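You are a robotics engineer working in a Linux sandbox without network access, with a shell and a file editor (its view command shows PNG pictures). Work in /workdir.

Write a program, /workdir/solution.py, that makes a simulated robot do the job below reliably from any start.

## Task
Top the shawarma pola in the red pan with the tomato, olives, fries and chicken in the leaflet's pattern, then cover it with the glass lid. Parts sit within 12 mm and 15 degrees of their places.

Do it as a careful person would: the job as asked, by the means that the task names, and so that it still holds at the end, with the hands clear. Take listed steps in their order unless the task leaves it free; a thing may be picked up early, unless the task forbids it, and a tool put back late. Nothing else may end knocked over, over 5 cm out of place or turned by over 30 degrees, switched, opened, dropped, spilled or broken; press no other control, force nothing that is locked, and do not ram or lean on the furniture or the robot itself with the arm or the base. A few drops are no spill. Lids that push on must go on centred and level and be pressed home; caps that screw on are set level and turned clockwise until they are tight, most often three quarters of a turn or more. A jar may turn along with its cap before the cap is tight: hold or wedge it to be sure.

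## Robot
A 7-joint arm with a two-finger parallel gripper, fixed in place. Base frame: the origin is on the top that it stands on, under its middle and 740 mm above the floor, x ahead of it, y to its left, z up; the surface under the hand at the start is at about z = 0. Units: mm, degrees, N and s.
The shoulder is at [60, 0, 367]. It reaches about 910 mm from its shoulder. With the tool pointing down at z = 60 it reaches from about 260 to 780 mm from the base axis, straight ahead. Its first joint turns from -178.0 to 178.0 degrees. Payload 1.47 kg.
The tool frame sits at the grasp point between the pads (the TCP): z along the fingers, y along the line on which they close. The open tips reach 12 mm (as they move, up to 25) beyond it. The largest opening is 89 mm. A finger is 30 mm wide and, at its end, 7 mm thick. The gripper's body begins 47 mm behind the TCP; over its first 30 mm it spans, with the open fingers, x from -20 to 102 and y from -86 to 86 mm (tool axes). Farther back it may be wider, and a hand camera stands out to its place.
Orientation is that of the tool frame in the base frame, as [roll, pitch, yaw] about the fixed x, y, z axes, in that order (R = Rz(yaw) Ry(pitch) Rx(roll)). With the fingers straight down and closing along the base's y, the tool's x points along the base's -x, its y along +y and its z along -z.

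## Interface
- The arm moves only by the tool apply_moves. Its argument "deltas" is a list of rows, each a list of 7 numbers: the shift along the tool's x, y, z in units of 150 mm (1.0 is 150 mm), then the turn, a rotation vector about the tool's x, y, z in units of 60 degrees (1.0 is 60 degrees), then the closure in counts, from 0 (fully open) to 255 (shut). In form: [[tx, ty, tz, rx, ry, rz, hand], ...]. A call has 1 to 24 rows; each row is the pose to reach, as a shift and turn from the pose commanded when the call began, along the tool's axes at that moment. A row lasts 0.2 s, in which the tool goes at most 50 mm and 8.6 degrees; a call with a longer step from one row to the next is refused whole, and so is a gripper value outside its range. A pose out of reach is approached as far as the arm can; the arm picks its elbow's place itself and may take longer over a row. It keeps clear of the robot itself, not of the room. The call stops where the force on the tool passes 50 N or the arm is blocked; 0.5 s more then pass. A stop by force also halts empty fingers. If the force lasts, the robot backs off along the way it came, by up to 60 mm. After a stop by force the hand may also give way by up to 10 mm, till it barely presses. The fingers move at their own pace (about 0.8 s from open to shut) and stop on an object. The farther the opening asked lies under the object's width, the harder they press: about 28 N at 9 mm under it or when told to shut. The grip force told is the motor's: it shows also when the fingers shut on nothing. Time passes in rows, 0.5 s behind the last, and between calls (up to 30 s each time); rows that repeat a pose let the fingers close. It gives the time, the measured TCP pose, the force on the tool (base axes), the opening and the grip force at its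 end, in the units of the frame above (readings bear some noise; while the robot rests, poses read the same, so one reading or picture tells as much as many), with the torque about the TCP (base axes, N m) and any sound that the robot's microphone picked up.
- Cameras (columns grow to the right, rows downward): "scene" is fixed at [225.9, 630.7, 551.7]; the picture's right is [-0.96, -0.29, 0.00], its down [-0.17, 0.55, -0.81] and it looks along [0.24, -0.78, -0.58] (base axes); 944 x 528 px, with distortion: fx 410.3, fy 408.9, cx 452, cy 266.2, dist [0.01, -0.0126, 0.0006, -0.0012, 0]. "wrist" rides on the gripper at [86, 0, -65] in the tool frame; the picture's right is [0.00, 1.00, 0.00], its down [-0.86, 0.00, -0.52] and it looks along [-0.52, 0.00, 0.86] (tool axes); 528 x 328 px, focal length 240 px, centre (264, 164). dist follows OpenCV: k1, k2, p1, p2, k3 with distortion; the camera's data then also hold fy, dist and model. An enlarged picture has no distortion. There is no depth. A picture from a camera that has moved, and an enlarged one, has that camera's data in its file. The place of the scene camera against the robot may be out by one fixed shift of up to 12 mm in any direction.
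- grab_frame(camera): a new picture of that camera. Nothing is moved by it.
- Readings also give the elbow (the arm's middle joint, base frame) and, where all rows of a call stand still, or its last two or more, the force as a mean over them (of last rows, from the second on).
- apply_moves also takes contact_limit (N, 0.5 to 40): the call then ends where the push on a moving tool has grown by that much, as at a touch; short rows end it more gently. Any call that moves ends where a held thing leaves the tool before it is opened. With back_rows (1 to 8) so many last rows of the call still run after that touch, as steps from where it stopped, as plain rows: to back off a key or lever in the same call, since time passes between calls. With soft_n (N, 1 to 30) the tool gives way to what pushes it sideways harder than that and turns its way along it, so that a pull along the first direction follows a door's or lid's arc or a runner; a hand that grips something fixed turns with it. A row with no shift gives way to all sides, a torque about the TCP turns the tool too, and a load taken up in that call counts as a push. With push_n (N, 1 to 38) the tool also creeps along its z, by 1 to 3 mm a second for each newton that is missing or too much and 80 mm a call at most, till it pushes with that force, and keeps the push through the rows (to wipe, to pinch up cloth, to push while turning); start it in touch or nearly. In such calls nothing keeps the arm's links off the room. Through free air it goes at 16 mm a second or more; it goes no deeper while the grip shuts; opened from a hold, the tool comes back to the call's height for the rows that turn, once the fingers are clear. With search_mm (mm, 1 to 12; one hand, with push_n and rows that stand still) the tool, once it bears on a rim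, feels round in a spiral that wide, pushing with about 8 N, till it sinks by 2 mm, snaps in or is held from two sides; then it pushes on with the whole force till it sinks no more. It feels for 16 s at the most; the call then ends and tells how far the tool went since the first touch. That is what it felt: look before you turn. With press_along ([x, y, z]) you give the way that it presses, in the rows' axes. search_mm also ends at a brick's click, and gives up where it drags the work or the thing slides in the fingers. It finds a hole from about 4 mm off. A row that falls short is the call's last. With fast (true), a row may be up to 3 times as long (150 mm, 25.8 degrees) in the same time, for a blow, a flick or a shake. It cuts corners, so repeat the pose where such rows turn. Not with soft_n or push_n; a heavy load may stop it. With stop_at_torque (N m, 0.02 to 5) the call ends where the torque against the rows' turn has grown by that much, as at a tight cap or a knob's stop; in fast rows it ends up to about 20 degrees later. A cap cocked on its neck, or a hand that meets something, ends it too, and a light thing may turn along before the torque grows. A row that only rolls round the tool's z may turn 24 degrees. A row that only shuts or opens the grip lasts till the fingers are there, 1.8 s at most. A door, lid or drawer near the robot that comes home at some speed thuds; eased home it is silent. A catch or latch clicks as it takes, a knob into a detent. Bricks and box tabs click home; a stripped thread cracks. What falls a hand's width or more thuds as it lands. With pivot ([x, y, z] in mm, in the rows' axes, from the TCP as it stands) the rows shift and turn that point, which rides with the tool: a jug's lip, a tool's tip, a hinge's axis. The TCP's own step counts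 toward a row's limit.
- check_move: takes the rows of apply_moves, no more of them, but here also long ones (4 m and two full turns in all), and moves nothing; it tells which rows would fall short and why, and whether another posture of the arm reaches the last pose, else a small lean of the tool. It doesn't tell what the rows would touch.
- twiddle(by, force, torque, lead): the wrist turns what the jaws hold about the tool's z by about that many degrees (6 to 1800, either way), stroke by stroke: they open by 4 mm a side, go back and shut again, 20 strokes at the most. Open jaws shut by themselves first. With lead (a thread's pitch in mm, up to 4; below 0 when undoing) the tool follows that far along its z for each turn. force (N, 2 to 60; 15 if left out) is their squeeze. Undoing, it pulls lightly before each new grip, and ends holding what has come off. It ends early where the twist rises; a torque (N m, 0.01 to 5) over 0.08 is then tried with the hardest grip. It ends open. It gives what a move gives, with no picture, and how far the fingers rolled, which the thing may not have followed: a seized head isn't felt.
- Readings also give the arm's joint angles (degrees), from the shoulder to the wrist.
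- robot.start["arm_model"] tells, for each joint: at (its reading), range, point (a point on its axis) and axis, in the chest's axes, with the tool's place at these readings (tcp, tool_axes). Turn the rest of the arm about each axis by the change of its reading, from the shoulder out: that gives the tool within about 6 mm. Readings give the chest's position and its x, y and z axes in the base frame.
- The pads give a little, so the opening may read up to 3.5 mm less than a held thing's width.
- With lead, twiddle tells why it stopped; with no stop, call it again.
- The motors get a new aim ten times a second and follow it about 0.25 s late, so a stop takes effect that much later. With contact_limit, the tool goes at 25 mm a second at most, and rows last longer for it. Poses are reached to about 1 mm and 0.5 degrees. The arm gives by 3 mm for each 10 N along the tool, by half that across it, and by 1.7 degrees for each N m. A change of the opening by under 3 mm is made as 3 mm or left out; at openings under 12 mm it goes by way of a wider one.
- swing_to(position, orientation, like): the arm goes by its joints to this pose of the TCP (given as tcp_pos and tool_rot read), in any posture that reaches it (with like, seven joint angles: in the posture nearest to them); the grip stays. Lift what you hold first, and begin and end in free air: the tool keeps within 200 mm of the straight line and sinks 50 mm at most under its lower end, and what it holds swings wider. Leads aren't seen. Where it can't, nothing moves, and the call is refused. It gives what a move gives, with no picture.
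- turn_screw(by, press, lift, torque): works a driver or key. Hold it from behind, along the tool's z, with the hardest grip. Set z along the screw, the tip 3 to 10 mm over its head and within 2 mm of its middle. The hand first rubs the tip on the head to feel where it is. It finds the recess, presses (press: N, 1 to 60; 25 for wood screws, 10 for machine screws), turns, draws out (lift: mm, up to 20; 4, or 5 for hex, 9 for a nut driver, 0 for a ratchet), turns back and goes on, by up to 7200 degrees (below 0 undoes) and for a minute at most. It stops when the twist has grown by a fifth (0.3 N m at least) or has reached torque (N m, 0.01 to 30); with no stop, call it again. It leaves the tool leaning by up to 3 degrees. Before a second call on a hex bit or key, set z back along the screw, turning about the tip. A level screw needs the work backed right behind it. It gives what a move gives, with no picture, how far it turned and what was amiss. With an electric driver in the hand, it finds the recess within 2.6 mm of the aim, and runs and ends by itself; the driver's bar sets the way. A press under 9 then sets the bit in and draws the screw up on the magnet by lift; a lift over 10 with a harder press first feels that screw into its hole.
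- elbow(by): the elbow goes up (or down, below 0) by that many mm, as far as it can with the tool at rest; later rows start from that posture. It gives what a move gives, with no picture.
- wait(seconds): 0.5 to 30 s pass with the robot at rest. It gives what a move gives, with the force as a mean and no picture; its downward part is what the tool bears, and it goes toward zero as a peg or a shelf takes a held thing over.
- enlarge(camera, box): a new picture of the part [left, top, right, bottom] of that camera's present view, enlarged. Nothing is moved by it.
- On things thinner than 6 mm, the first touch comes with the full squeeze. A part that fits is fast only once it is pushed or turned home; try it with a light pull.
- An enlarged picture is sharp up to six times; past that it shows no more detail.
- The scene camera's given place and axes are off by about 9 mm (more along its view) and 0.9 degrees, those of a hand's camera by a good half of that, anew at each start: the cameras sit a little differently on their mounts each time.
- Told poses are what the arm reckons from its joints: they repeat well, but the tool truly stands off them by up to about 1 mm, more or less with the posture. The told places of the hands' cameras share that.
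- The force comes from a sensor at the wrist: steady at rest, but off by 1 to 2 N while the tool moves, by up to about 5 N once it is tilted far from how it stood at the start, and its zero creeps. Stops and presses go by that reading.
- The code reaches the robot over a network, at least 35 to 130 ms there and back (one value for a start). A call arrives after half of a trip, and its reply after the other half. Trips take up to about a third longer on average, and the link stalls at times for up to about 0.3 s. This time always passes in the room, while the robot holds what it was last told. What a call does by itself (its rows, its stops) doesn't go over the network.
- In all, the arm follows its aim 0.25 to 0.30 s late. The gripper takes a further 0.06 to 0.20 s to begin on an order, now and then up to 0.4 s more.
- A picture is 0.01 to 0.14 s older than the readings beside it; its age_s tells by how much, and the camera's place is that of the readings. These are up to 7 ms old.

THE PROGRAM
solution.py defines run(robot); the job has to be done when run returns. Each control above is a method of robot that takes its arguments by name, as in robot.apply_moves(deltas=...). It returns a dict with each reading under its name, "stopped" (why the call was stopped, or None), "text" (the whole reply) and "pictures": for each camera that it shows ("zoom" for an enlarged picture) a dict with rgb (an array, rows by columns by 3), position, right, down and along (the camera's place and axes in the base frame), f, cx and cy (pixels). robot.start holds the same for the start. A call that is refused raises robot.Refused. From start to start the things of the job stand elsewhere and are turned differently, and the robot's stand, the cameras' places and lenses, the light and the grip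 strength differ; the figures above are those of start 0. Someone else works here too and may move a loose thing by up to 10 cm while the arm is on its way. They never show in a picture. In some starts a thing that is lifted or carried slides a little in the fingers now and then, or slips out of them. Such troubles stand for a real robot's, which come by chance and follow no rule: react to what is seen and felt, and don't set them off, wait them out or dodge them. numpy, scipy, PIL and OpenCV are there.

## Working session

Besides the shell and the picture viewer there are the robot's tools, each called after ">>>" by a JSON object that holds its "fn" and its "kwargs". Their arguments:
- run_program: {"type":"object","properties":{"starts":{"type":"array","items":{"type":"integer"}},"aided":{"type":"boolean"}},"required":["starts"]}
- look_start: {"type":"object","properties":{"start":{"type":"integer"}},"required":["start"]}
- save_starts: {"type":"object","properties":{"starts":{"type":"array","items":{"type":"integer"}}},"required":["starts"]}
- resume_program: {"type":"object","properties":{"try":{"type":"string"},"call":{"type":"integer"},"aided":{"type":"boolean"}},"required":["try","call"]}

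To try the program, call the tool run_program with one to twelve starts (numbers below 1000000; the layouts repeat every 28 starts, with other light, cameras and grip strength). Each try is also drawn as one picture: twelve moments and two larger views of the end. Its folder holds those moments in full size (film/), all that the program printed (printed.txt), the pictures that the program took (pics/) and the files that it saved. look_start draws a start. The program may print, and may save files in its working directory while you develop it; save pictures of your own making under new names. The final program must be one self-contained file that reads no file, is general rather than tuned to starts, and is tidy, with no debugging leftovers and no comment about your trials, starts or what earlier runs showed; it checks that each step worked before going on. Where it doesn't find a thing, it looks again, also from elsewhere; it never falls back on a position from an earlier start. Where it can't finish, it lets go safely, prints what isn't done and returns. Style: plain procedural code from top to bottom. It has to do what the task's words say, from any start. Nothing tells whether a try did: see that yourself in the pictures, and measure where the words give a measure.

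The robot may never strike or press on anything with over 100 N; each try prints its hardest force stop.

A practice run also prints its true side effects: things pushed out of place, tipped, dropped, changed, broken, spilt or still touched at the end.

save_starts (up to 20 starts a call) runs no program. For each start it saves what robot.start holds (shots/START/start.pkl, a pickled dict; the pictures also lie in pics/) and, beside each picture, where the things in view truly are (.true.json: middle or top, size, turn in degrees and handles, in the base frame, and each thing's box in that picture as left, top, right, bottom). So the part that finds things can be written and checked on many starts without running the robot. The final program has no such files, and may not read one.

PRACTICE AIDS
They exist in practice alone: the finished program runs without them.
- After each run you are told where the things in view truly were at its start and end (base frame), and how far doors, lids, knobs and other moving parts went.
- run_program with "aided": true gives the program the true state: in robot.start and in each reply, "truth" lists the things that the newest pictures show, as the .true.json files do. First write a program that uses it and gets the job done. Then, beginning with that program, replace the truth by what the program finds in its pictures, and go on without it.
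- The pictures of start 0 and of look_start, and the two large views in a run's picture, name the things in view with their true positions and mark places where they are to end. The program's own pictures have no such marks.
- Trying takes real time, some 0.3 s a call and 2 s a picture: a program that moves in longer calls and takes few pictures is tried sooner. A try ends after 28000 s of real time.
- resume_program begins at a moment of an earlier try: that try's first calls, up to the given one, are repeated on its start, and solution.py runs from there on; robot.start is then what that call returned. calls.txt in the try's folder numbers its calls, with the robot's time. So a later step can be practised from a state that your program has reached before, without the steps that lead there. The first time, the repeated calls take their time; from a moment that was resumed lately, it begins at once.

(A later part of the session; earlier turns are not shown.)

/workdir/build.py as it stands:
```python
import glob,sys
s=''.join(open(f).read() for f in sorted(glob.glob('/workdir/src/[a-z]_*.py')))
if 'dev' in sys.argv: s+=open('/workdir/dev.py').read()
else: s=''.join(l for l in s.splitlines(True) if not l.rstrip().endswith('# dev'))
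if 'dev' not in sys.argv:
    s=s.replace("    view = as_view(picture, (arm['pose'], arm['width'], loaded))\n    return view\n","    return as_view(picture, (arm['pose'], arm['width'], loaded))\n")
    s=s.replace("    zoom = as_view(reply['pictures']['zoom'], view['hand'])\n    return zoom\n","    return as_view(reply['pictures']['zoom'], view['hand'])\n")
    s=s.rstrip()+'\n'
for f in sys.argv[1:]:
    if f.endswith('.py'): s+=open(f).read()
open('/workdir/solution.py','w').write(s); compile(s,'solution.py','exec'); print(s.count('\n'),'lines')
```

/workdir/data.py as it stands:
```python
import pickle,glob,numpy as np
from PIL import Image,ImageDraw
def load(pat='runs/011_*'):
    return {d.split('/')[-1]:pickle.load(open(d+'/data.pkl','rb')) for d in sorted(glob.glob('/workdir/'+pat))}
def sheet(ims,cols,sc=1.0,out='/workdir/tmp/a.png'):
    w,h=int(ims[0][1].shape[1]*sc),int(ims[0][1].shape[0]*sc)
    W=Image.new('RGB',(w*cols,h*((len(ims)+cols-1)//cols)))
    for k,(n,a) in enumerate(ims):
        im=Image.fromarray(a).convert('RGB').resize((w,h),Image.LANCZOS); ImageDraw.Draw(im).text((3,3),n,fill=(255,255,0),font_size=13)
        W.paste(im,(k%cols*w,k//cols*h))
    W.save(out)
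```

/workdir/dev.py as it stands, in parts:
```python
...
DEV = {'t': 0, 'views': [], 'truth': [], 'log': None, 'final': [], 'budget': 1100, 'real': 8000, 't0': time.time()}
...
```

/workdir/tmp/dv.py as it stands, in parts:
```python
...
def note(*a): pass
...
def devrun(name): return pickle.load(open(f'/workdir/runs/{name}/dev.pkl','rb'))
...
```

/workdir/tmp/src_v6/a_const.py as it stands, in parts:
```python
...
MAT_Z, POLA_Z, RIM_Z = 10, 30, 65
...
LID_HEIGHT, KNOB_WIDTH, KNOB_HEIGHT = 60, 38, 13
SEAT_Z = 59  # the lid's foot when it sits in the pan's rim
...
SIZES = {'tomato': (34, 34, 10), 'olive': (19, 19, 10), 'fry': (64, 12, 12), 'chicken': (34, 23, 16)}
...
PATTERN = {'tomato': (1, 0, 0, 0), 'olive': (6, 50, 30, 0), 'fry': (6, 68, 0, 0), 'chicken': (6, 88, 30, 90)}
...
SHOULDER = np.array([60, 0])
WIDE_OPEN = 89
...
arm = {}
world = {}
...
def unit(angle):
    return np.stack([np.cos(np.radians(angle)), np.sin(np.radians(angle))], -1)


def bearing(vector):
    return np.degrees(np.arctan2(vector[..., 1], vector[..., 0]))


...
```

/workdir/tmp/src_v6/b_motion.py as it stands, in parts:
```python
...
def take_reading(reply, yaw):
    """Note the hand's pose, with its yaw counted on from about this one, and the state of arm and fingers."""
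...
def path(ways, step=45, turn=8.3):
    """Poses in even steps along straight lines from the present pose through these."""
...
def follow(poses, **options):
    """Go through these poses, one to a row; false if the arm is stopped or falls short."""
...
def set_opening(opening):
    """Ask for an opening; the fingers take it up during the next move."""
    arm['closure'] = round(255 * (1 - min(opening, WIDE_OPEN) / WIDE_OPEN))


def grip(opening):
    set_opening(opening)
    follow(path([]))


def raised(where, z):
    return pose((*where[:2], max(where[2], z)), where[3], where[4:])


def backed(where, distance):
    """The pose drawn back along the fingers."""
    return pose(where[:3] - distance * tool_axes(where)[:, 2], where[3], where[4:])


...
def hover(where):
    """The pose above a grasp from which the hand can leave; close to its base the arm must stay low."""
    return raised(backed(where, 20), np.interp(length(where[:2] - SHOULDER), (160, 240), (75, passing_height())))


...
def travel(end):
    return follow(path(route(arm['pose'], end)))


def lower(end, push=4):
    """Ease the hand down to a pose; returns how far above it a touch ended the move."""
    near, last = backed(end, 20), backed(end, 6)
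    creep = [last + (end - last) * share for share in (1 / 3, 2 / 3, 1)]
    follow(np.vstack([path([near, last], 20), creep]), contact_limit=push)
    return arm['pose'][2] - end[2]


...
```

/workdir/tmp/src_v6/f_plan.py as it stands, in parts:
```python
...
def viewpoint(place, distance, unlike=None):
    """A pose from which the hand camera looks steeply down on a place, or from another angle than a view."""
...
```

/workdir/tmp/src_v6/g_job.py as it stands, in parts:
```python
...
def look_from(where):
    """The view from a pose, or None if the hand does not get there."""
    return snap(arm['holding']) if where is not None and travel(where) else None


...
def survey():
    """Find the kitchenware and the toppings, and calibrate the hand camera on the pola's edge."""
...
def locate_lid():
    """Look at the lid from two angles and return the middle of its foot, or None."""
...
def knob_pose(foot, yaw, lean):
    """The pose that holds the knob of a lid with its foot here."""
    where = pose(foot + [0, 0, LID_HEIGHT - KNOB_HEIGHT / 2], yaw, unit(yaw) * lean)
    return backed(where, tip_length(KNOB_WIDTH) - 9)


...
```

View /workdir/tmp/sheet.png

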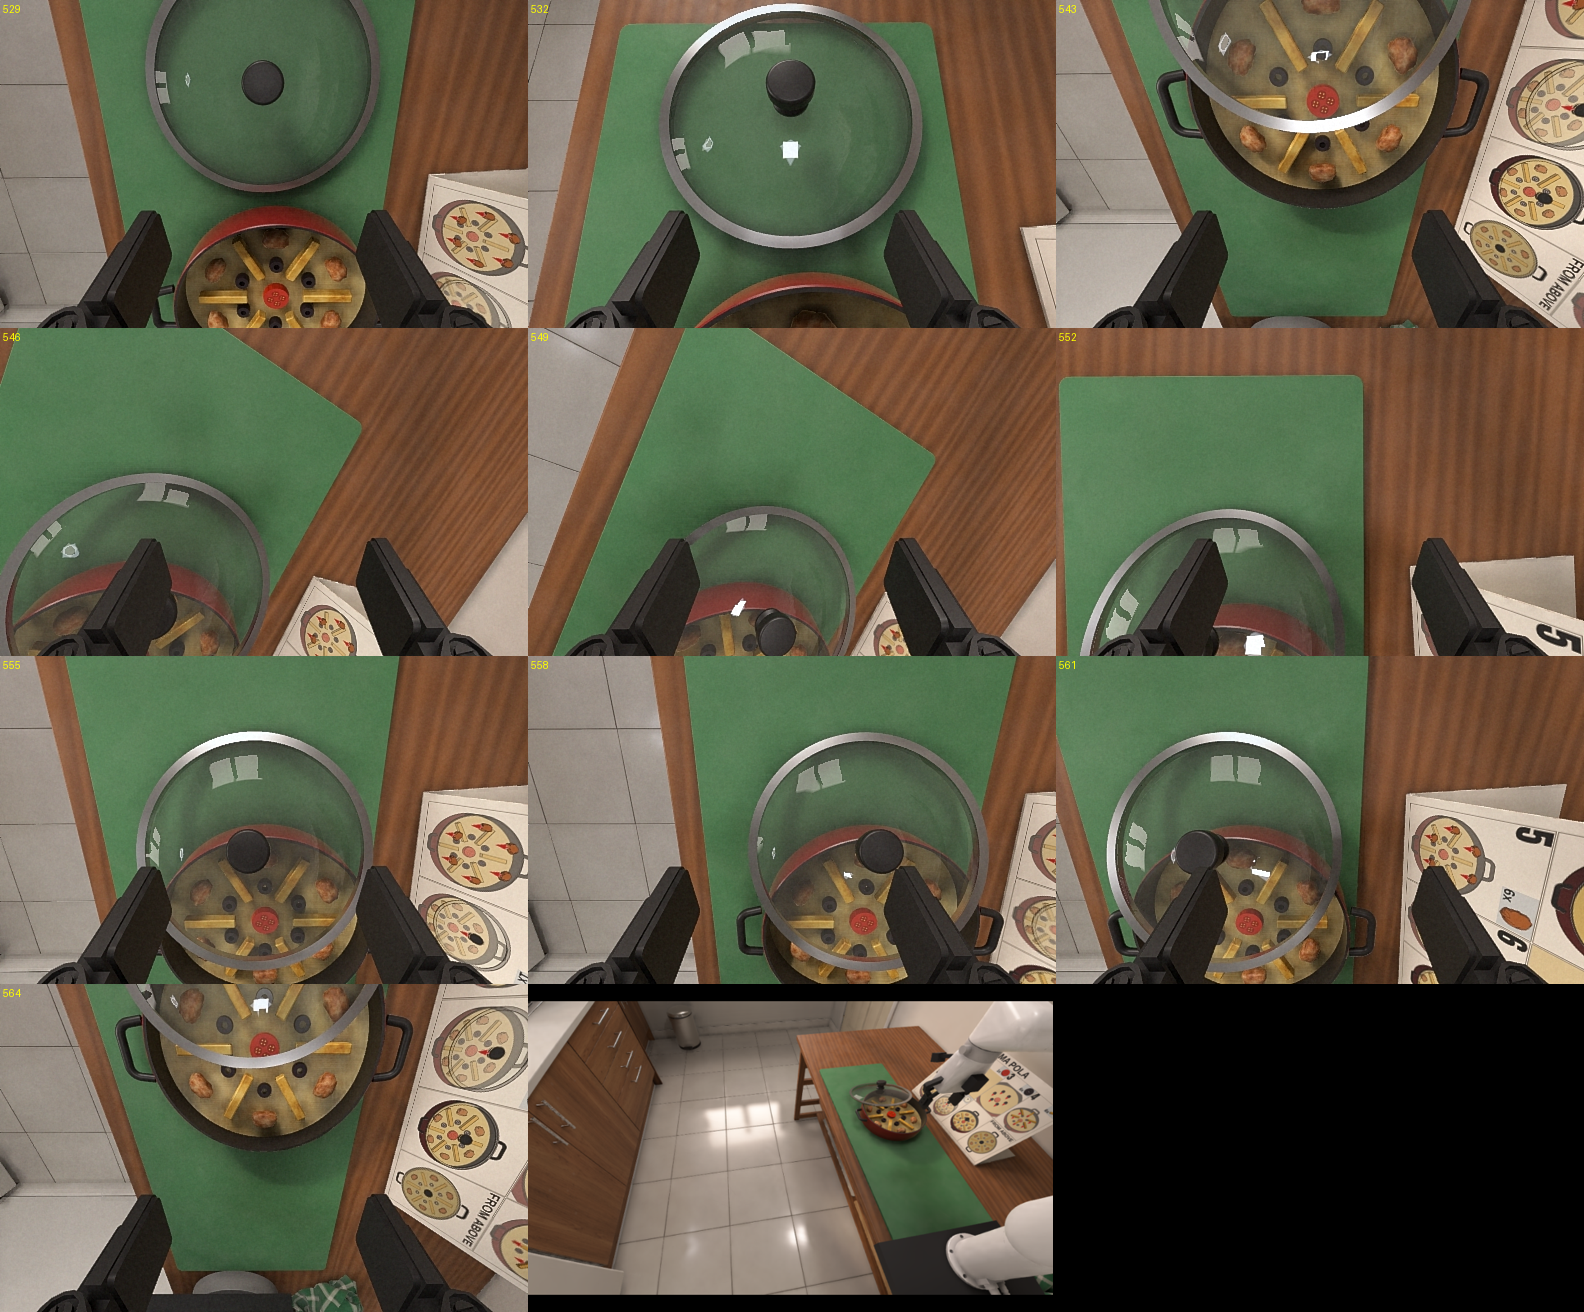

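```bash
cd /workdir; cat src/f_plan.py; cat tmp/dv.py tmp/ed.py; ls -d runs/03[012]*; cat tmp/sig.py
```

```text
# ---------------------------------------------------------------- choosing poses

def edges(ranges, spacing):
    """Points along the edges of a box."""
    points = lattice(*ranges, spacing=spacing)
    return points[np.isclose(points[..., None], np.array(ranges, float)).any(-1).sum(1) >= 2]


def hand_points(opening):
    finger = np.vstack([edges(ranges, spacing) for ranges, spacing in zip(finger_boxes(opening), (5, 6, 9, 12))])
    return np.vstack([finger, finger * [1, -1, 1]] + [edges(ranges, 20) for ranges in HAND_BOXES])


def tip_corners(opening):
    return lattice((-15.5, 15.5), (-opening / 2 - 7, opening / 2 + 7), (tip_length(opening),) * 2, spacing=8)


def placed(poses, points):
    """Points of the tool frame as they stand in the base frame at each of these poses."""
    return poses[:, None, :3] + points @ tool_axes(poses).transpose(0, 2, 1)


def footprint(piece):
    points, yaw = body(piece), bearing(piece['axes'][:, 0])
    half = np.abs((points[:, :2] - piece['middle'][:2]) @ unit(yaw + np.array([0, 90])).T).max(0)
    return block(piece['middle'], yaw, half, points[:, 2].max(), 0 if piece['kind'] == 'fry' else 0.9 * half.min())


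def obstacles(place, apart_from=None):
    """All that stands near a place, except the pan's wall, as blocks."""
    blocks = handle_blocks() + [block((0, 0), 0, (STAND_FRONT + 3, STAND_SIDE + 3), STAND_Z)]
    if world['lid'] is not None:
        lid = world['lid']
        blocks += [block(lid, 0, (radius, radius), lid[2] + top, radius)
                   for radius, top in ((PAN_RADIUS + 1, 16), (100, 34), (KNOB_WIDTH / 2, LID_HEIGHT))]
    if world['leaflet'] is not None:
        middle, half, back = leaflet_frame()
        blocks += [block(middle + back * (1 + up) / 2, bearing(half), (length(half), LEAFLET_DEPTH * (1 - up) / 2 + 4),
                         LEAFLET_HEIGHT * (up + 0.125)) for up in np.arange(0, 1, 0.125)]
    blocks += [footprint(piece) for piece in world['pieces'] if piece is not apart_from]
    return [box for box in blocks if outside(box, place) < 110 + box['top']]


def clearance(points, blocks):
    """For each set of points, its least distance from the blocks, the pan's wall and the ground."""
    height = points[..., 2]
    gaps = np.maximum(np.abs(length(points[..., :2] - world['pan']) - PAN_RADIUS + 1.5) - 2, height - RIM_Z)
    for box in blocks:
        low = height < box['top'] + 10
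        gaps[low] = np.minimum(gaps[low], np.maximum(outside(box, points[low]), height[low] - box['top']))
    return np.minimum(gaps, height - ground(points) + 6).min(-1)


def stances(yaws, leans, sides, place=HOME):
    """Poses at the origin for every yaw, lean towards the camera's side and lean along the line of closing.

    The yaws are counted within half a turn of the way that the arm points when it reaches for the place.
    """
    facing = bearing(place[:2] - SHOULDER)
    yaw, lean, side = (values.ravel() for values in np.meshgrid(yaws, leans, sides))
    tipped = unit(yaw) * lean[:, None] + unit(yaw + 90) * side[:, None]
    return np.column_stack([np.zeros((len(yaw), 3)), facing + wrap(yaw - facing), tipped])


def strain(poses, yaw):
    """The cost of poses to the arm, coming from this yaw.

    It counts turning, leaning, nearing the limits of reach, and pushing the elbow back towards the wall.
    """
    offsets = poses[:, :2] - SHOULDER
    radius, twist = length(offsets), np.abs(poses[:, 3] - bearing(offsets))
    outward = (poses[:, 4:] * offsets).sum(1) / radius
    cramped = 150 + 0.75 * (np.clip(poses[:, 2], 50, 120) - 37) + 3.2 * outward - radius
    stretched = radius - 710 - 135 * np.sin(np.radians(1.7 * outward))
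    backward = 215 + 0.6 * (poses[:, 2] - 120) + 3.2 * outward - radius
    folded = 200 + 0.32 * np.clip(poses[:, 2], 60, 130) + 4.3 * outward - radius
    return (0.04 * np.abs(poses[:, 3] - yaw) + 0.02 * twist + 0.5 * np.maximum(twist - 140, 0)
            + 0.3 * length(poses[:, 4:]) + 0.6 * np.maximum(np.maximum(cramped, stretched), 0)
            + 1.5 * np.maximum(backward, 0) * (poses[:, 2] > 120) + 0.2 * np.maximum(folded, 0))


def ranked(poses, costs, points, blocks):
    """The best few poses with their costs, counting how closely these points of the hand pass things."""
    totals = np.full(len(costs), np.inf)
    for batch in np.array_split(np.argsort(costs), len(costs) // 60 + 1):
        if costs[batch[0]] > min(totals.min() + 10, HOPELESS):
            break
        totals[batch] = costs[batch] + 1.5 * np.maximum(6 - clearance(placed(poses[batch], points), blocks), 0) ** 2
    return [(totals[index], poses[index]) for index in np.argsort(totals)[:30] if totals[index] < HOPELESS]


def viewpoint(place, distance, unlike=None):
    """A pose from which the hand camera looks steeply down on a place, or from another angle than a view."""
    poses = stances(np.arange(-150, 151, 30), (-20, -10, 0, 15, 30, 45), (-15, 0, 15), place)
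    axes = tool_axes(poses)
    rays = axes @ [-0.22, 0, 0.975]
    poses[:, :3] = place - axes @ CAMERA
    poses[:, :3] -= rays * np.maximum(distance, (poses[:, 2] - CARRY_Z) / rays[:, 2])[:, None]
    costs = strain(poses, arm['pose'][3]) + 0.02 * np.degrees(np.arccos(-rays[:, 2])) ** 2
    if unlike is not None:
        earlier = (place - unlike['origin']) / length(place - unlike['origin'])
        costs += 3 * np.maximum(32 - np.degrees(np.arccos(np.clip(rays @ earlier, -1, 1))), 0)
    lines = place - rays[:, None] * np.arange(25, 80, 5)[:, None]
    costs += 2 * np.maximum(12 - clearance(lines + [0, 0, 5], handle_blocks()), 0)
    options = ranked(poses, costs, 1.1 * hand_points(WIDE_OPEN), obstacles(place))
    return next((where for _, where in options if reachable(route(arm['pose'], where))), None)


def tilt(kind, axes):
    """By how much a topping with these axes is off lying flat."""
    if kind == 'fry':
        return np.degrees(np.arcsin(np.clip(np.abs(axes[..., 2, 0]), 0, 1)))
    return np.degrees(np.arccos(np.clip(np.abs(axes[..., 2, 2]), 0, 1)))


def toppling(kind, axes):
    """The cost of letting go of a topping that is not level: it has to fall flat by itself."""
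    return np.interp(tilt(kind, axes), (0, 5, 10, 20, 42, 60), (0, 0.7, 3, 12, 30, HOPELESS))


def held_width(piece, grasp):
    """How wide a piece is between the fingers: its length if they close on its ends."""
    return SIZES[piece['kind']][0 if abs(tool_axes(grasp)[:, 1] @ piece['axes'][:, 0]) > 0.7 else 1]


def grasps(piece, width, opening):
    """The best poses in which to take a piece where it is this wide, so that it can be laid flat."""
    kind, axes = piece['kind'], piece['axes']
    along = bearing(axes[:, 0]) + (90 if width > SIZES[kind][1] else 0)
    yaws = bearing(axes[:, 2]) + np.arange(0, 360, 15) if is_round(kind) else along + np.array([0, 180])
    turned = stances(yaws, (-20, -10, 0, 10, 20, 30, 40, 50), (-14, -7, 0, 7, 14), piece['middle'])
    tools = tool_axes(turned)
    held = tools.transpose(0, 2, 1) @ axes
    askew = np.degrees(np.arcsin(np.clip(np.abs(held[:, 1, 0 if kind == 'fry' else 2]), 0, 1)))
    levelled = np.min([toppling(kind, tool @ held) for tool in tool_axes(stances(0, (-20, -10, 0, 15, 30, 45), 0))], 0)
    basis = 0.04 * askew ** 2 + 0.6 * levelled
    tip, reach = tip_length(opening), opening / 2 + 7
    flanks = [(x, y, tip - up) for x in (-15.5, 15.5) for y in (-reach, reach) for up in (2, 4, 7, 10, 14)]
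    points, poses, costs = np.vstack([tip_corners(opening), flanks]), [], []
    for offset in np.arange(-24, 25, 4) if kind == 'fry' else np.arange(-12, 13, 3):
        trial, aside = turned.copy(), axes[:, 0] if kind == 'fry' else tools[:, :, 0]
        trial[:, :3] = piece['middle'] + offset * aside - tools[:, :, 2] * (tip_length(width) - 8)
        corners = placed(trial, points)
        sunk = (ground(corners, 1.5) + 1.5 - corners[..., 2]) / -tools[:, 2, 2:]
        rise = np.where(sunk > 0, sunk + tip - points[:, 2], 0).max(1)
        trial[:, :3] -= tools[:, :, 2] * rise[:, None]
        poses.append(trial)
        costs.append(basis + 2 * np.maximum(rise - 4.5, 0) ** 2 + 0.05 * offset ** 2
                     + 2 * max(abs(offset) - (20 if kind == 'fry' else 9), 0) ** 2)
    poses, costs = np.vstack(poses), np.concatenate(costs)
    for missed in world['missed']:
        costs += 30 * np.exp(-length((poses - missed) / [15, 15, 15, 30, 10, 10]) ** 2)
    return ranked(poses, costs + strain(poses, arm['pose'][3]), hand_points(opening), obstacles(piece['middle'], piece))


def drops(piece, grasp, slot):
    """The best poses in which to let go of a piece, taken in this grasp, so that it lies in a slot."""
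    kind, tool = piece['kind'], tool_axes(grasp)
    held, offset = tool.T @ piece['axes'], (piece['middle'] - grasp[:3]) @ tool
    opening, poses = held_width(piece, grasp) + 7, []
    for stance in stances(0, (-20, -15, -10, 0, 10, 20, 30, 40, 50), (-7, 0, 7)):
        heading = bearing((tool_axes(stance) @ held)[:, 0])
        yaws = slot[2] - heading + np.arange(0, 360, slot[3])
        poses.append(stances(yaws, stance[4], stance[5], slot))
    poses = np.vstack(poses)
    tools, load = tool_axes(poses), offset + shape(kind) @ held.T
    poses[:, :3] = [*slot[:2], ground(slot)] - tools @ offset
    under_load, under_tips = (placed(poses, points)[..., 2].min(1) for points in (load, tip_corners(opening)))
    poses[:, 2] += ground(slot) + np.maximum(0.7 - under_load, 1.2 - under_tips)
    fall = np.maximum(under_load - under_tips, 0)
    costs = strain(poses, grasp[3]) + toppling(kind, tools @ held) + 0.5 * fall ** 2
    return ranked(poses, costs, np.vstack([hand_points(opening), load]), obstacles(slot, piece))


def plan_pick(piece, slot):
    """The grasp, opening and drop that serve best for bringing a piece to a slot, or None."""
    (ends, sides, _), options = SIZES[piece['kind']], []
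    holds = [(sides, 11, 0), (sides, 6, 10)] + ([(ends, 11, 45)] if piece['kind'] == 'chicken' else [])
    takes = [(cost + extra, grasp, width + play) for width, play, extra in holds
             for cost, grasp in grasps(piece, width, width + play)]
    for cost, grasp, opening in sorted(takes, key=lambda take: take[0]):
        if len(options) > 3 and cost > min(option[0] for option in options):
            break
        options += [(cost + more, grasp, opening, drop) for more, drop in drops(piece, grasp, slot)[:1]]
    for cost, grasp, opening, drop in sorted(options, key=lambda option: option[0])[:15]:
        there = route(arm['pose'], hover(grasp)) + [grasp, hover(grasp)]
        if reachable(there + route(hover(grasp), hover(drop)) + [drop]):
            note('plan', round(cost, 1), 'grasp', grasp, opening, 'drop', drop)  # dev
            return grasp, opening, drop
    return None


def plan_roll(piece):
    """A grasp of a piece's ends from far aslant and a drop slanting the other way, to roll it over; or None."""
    way, ends = wrap(bearing(piece['axes'][:, 0]), 180) - 90, SIZES[piece['kind']][0]
    grasp, drop = (pose(piece['middle'], way, lean * unit(way)) for lean in (62, -38))
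    for where in (grasp, drop):
        where[:3] -= tool_axes(where) @ (-11, 0, tip_length(ends) - 5)
    drop[2] += MAT_Z + 2 - placed(drop[None], tip_corners(ends))[..., 2].min()
    room = clearance(placed(np.array([grasp, drop]), hand_points(ends + 11)), obstacles(piece['middle'], piece))
    ways = route(arm['pose'], hover(grasp)) + [grasp, hover(grasp)] + route(hover(grasp), hover(drop)) + [drop]
    note('roll', room, grasp, drop)  # dev
    return (grasp, ends + 11, drop) if room.min() > 2 and reachable(ways) else None


def spare_slot():
    """The most open place on the mat between the robot and the pan."""
    places = lattice((280, 420), world['mat']['middle'][1] + np.array([-110, 110]), (MAT_Z + 5,) * 2, spacing=20)
    room = length(places[:, :2] - world['pan']) - PAN_RADIUS - 20
    for box in obstacles(places.mean(0)) + [footprint(piece) for piece in world['pieces']]:
        room = np.minimum(room, outside(box, places))
    return np.append(places[room.argmax(), :2], (0, 15))


import sys; sys.path.insert(0,'/workdir'); sys.path.insert(0,'/workdir/tmp')
from data import *
import pickle,glob,time
def note(*a): pass
exec(''.join(open(f).read() for f in sorted(glob.glob('/workdir/src/[a-z]_*.py'))))
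np.set_printoptions(precision=1,suppress=True,linewidth=200)
def devrun(name): return pickle.load(open(f'/workdir/runs/{name}/dev.pkl','rb'))
def getview(D,i,keep=False):
    v=D['views'][i]
    if not keep: world.clear(); world.update(pickle.loads(pickle.dumps(v['world'])))
    return as_view({**v['pic'],'rgb':cv2.imdecode(v['pic']['rgb'],1)},(tuple(v['hand'])+(False,))[:3])
COL=dict(mat=(0,120,0),pola=(0,200,255),paper=(200,200,200),fry=(255,255,0),chicken=(255,120,0),olive=(80,80,255),tomato=(255,0,0))
def paint(plan,kinds=COL):
    a=(plan['rgb']*.35).astype(np.uint8); a[~plan['seen']]=0
    for k in kinds: a[coloured(plan,k)]=COL[k]
    return a
if __name__=='__main__':
    ims=[]
    for a in sys.argv[3:]:
        n,ii=a.split(':'); D=devrun(n)
        ims+=[(f'{n[4:]} {i}',getview(D,int(i))['picture']['rgb']) for i in ii.split(',')]
    sheet(ims,int(sys.argv[1]),float(sys.argv[2]))
import sys
def rep(f,a,b,n=1):
    p='/workdir/src/'+f; s=open(p).read()
    assert s.count(a)==n,(f,a[:60],s.count(a)); open(p,'w').write(s.replace(a,b))
def between(f,a,b,new):
    p='/workdir/src/'+f; s=open(p).read(); i=s.index(a); j=s.index(b,i); open(p,'w').write(s[:i]+new+s[j:])
runs/030_start10
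runs/030_start108
runs/030_start11
runs/030_start13
runs/030_start177
runs/030_start2
runs/030_start3
runs/030_start4
runs/031_start13
runs/031_start15
runs/031_start177
runs/031_start22
runs/031_start3
runs/031_start4
runs/032_start15
runs/032_start16
runs/032_start17
runs/032_start177
runs/032_start19
runs/032_start21
runs/032_start23
runs/032_start25
"""compact call signature of non-dev runs: a=apply c=check g=grab z=enlarge s=swing e=elbow"""
import sys,glob,re,collections
K={'apply_moves':'a','check_move':'c','grab_frame':'g','enlarge':'z','swing_to':'s','elbow':'e'}
def load(r):
    L=[l.split() for l in open(r+'/calls.txt') if l[0].isdigit()]
    return ''.join(K[l[3]] for l in L),[float(l[1]) for l in L]
if __name__=='__main__':
  for r in sorted(glob.glob(f'runs/{sys.argv[1]}_start*'),key=lambda s:int(s.split('start')[1])):
    s,t=load(r)
    # split at each zoom; print what follows the zoom up to the next one
    parts=[(m.start(),m.group()) for m in re.finditer(r'z[^z]*',s)]
    norm=lambda p:re.sub('c+','c',p)
    ok=[i for i,p in parts if re.match(r'zca{4,6}ca{1,2}gaaac?',norm(p))]
    odd=[(round(t[i]),norm(p)) for i,p in parts if i not in ok and re.match(r'zca{3,}',norm(p))]
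    print(r[-3:],'zooms',len(parts),'plain transfers',len(ok),'other moves',odd)
```

```bash
cd /workdir; python3 - <<E
import sys; sys.path.insert(0,'tmp')
from dv import *
D=devrun('032_start15')
for i,v in enumerate(D['views']): print(i,v['t'],v['hand'][0],[t for t in v['truth'] if 'lid' in t['name']])
E
cat > tmp/droptest.py <<'E'


def job(robot):
    joints = robot.start['joint angles']
    arm.update(robot=robot, closure=0, overhang=0)
    take_reading(robot.start, joints[0] + joints[2] - joints[6] - joints[4] * np.cos(np.radians(joints[5])))
    world.update({'camera error': np.zeros(6), 'white': np.zeros(3, np.float32), 'leaflet': None, 'lid': None,
                  'pieces': [], 'missed': [], 'tries': {kind: np.zeros(PATTERN[kind][0]) for kind in SIZES},
                  'turns': 0, 'inspected': False})
    rng = np.random.default_rng(int(abs(sum(robot.start['tcp_pos'])) * 10))
    d = float(rng.choice([8, 15, 25, 40, 55, 70, 90, 110, 140, 180, 225])); angle = float(rng.uniform(-25, 25))
    survey()
    set_opening(WIDE_OPEN)
    foot = world['lid'] = locate_lid()
    yaw = bearing(foot[:2] - SHOULDER)
    grasp, drop = knob_pose(foot, yaw, 40), knob_pose(np.append(world['pan'] + d * unit(angle), SEAT_Z + 25), yaw, 40)
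    set_opening(KNOB_WIDTH + 24); travel(hover(grasp)); lower(grasp); grip(KNOB_WIDTH - 12)
    follow(path([raised(arm['pose'], drop[2]), drop], 15))
    grip(KNOB_WIDTH + 24)
    follow(path([backed(arm['pose'], 50)], 20))
    world['lid'] = np.append(world['pan'] + d * unit(angle), RIM_Z)
    set_opening(WIDE_OPEN)
    note('DROPPED', d, angle)
    first = look_from(viewpoint(world['lid'] + [0, 0, LID_HEIGHT], 220))
    lid = [t for t in DEV['truth'] if 'lid' in t['name']]
    print(d, angle, world['pan'], lid)
    if lid:
        top = np.array(lid[0]['centre']) + [8, 0, 28]
        first = look_from(viewpoint(top, 220))
        look_from(viewpoint(top, 190, first))
    for ahead in (120, 220, 0):
        look_from(viewpoint(np.array([*(world['pan'] + [ahead, 0]), 110]), 220))
E
python3 build.py dev tmp/droptest.py
```

```text
0 7.7 [360.2 -89.8 290.8   0.    0.1  -0. ] [{'name': 'glass lid', 'centre': [843.0, -65.0, 40.0], 'size': [249.0, 249.0, 60.0], 'yaw': 180.0, 'tilt': 0, 'foot_top_z': [10.0, 70.0]}]
1 9.8 [601.1 -59.6 338.9  -0.1  24.4   0.2] [{'name': 'glass lid', 'centre': [843.0, -65.0, 40.0], 'size': [249.0, 249.0, 60.0], 'yaw': 180.0, 'tilt': 0, 'foot_top_z': [10.0, 70.0]}]
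2 11.4 [739.5 -29.4 280.3   0.1  38.5  -0.1] [{'name': 'glass lid', 'centre': [843.0, -65.0, 40.0], 'size': [249.0, 249.0, 60.0], 'yaw': 180.0, 'tilt': 0, 'foot_top_z': [10.0, 70.0]}]
3 15.2 [546.9 -48.9 199.4  80.2   0.8   5. ] [{'name': 'glass lid', 'centre': [843.0, -65.0, 40.0], 'size': [249.0, 249.0, 60.0], 'yaw': 180.0, 'tilt': 0, 'foot_top_z': [10.0, 70.0]}]
4 18.3 [525.1 -36.5 179.8  -0.1  10.   -0. ] [{'name': 'glass lid', 'centre': [843.0, -65.0, 40.0], 'size': [249.0, 249.0, 60.0], 'yaw': 180.0, 'tilt': 0, 'foot_top_z': [10.0, 70.0]}]
5 21.1 [551.9 -56.8 258.4 -80.1   1.   -5. ] [{'name': 'glass lid', 'centre': [843.0, -65.0, 40.0], 'size': [249.0, 249.0, 60.0], 'yaw': 180.0, 'tilt': 0, 'foot_top_z': [10.0, 70.0]}]
6 26.9 [284.1  28.9 174.8 -89.9 -14.9 -15.1] [{'name': 'glass lid', 'centre': [843.0, -65.0, 40.0], 'size': [249.0, 249.0, 60.0], 'yaw': 180.0, 'tilt': 0, 'foot_top_z': [10.0, 70.0]}]
7 30.5 [780.5 -27.  203.7 -30.1  12.7  -7.7] [{'name': 'glass lid', 'centre': [843.0, -65.0, 40.0], 'size': [249.0, 249.0, 60.0], 'yaw': 180.0, 'tilt': 0, 'foot_top_z': [10.0, 70.0]}]
8 32.1 [743.3 -10.1 124.7 -29.9  39.1 -22.2] [{'name': 'glass lid', 'centre': [843.0, -65.0, 40.0], 'size': [249.0, 249.0, 60.0], 'yaw': 180.0, 'tilt': 0, 'foot_top_z': [10.0, 70.0]}]
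9 45.7 [541.8 -45.1 149.2  -4.7  39.9  -3.4] [{'name': 'glass lid', 'centre': [550.0, -45.0, 112.0], 'size': [249.0, 249.0, 60.0], 'yaw': -180.0, 'tilt': 0, 'foot_top_z': [82.0, 143.0]}]
10 57.3 [514.3 -45.5 268.    0.3   0.1   0.1] [{'name': 'glass lid', 'centre': [551.0, -45.0, 89.0], 'size': [249.0, 249.0, 60.0], 'yaw': -180.0, 'tilt': 0, 'foot_top_z': [59.0, 119.0]}]
11 59.0 [452.6 -46.4 201.7  -0.1  30.2  -0.2] [{'name': 'glass lid', 'centre': [551.0, -45.0, 89.0], 'size': [249.0, 249.0, 60.0], 'yaw': -180.0, 'tilt': 0, 'foot_top_z': [59.0, 119.0]}]
1578 lines
```

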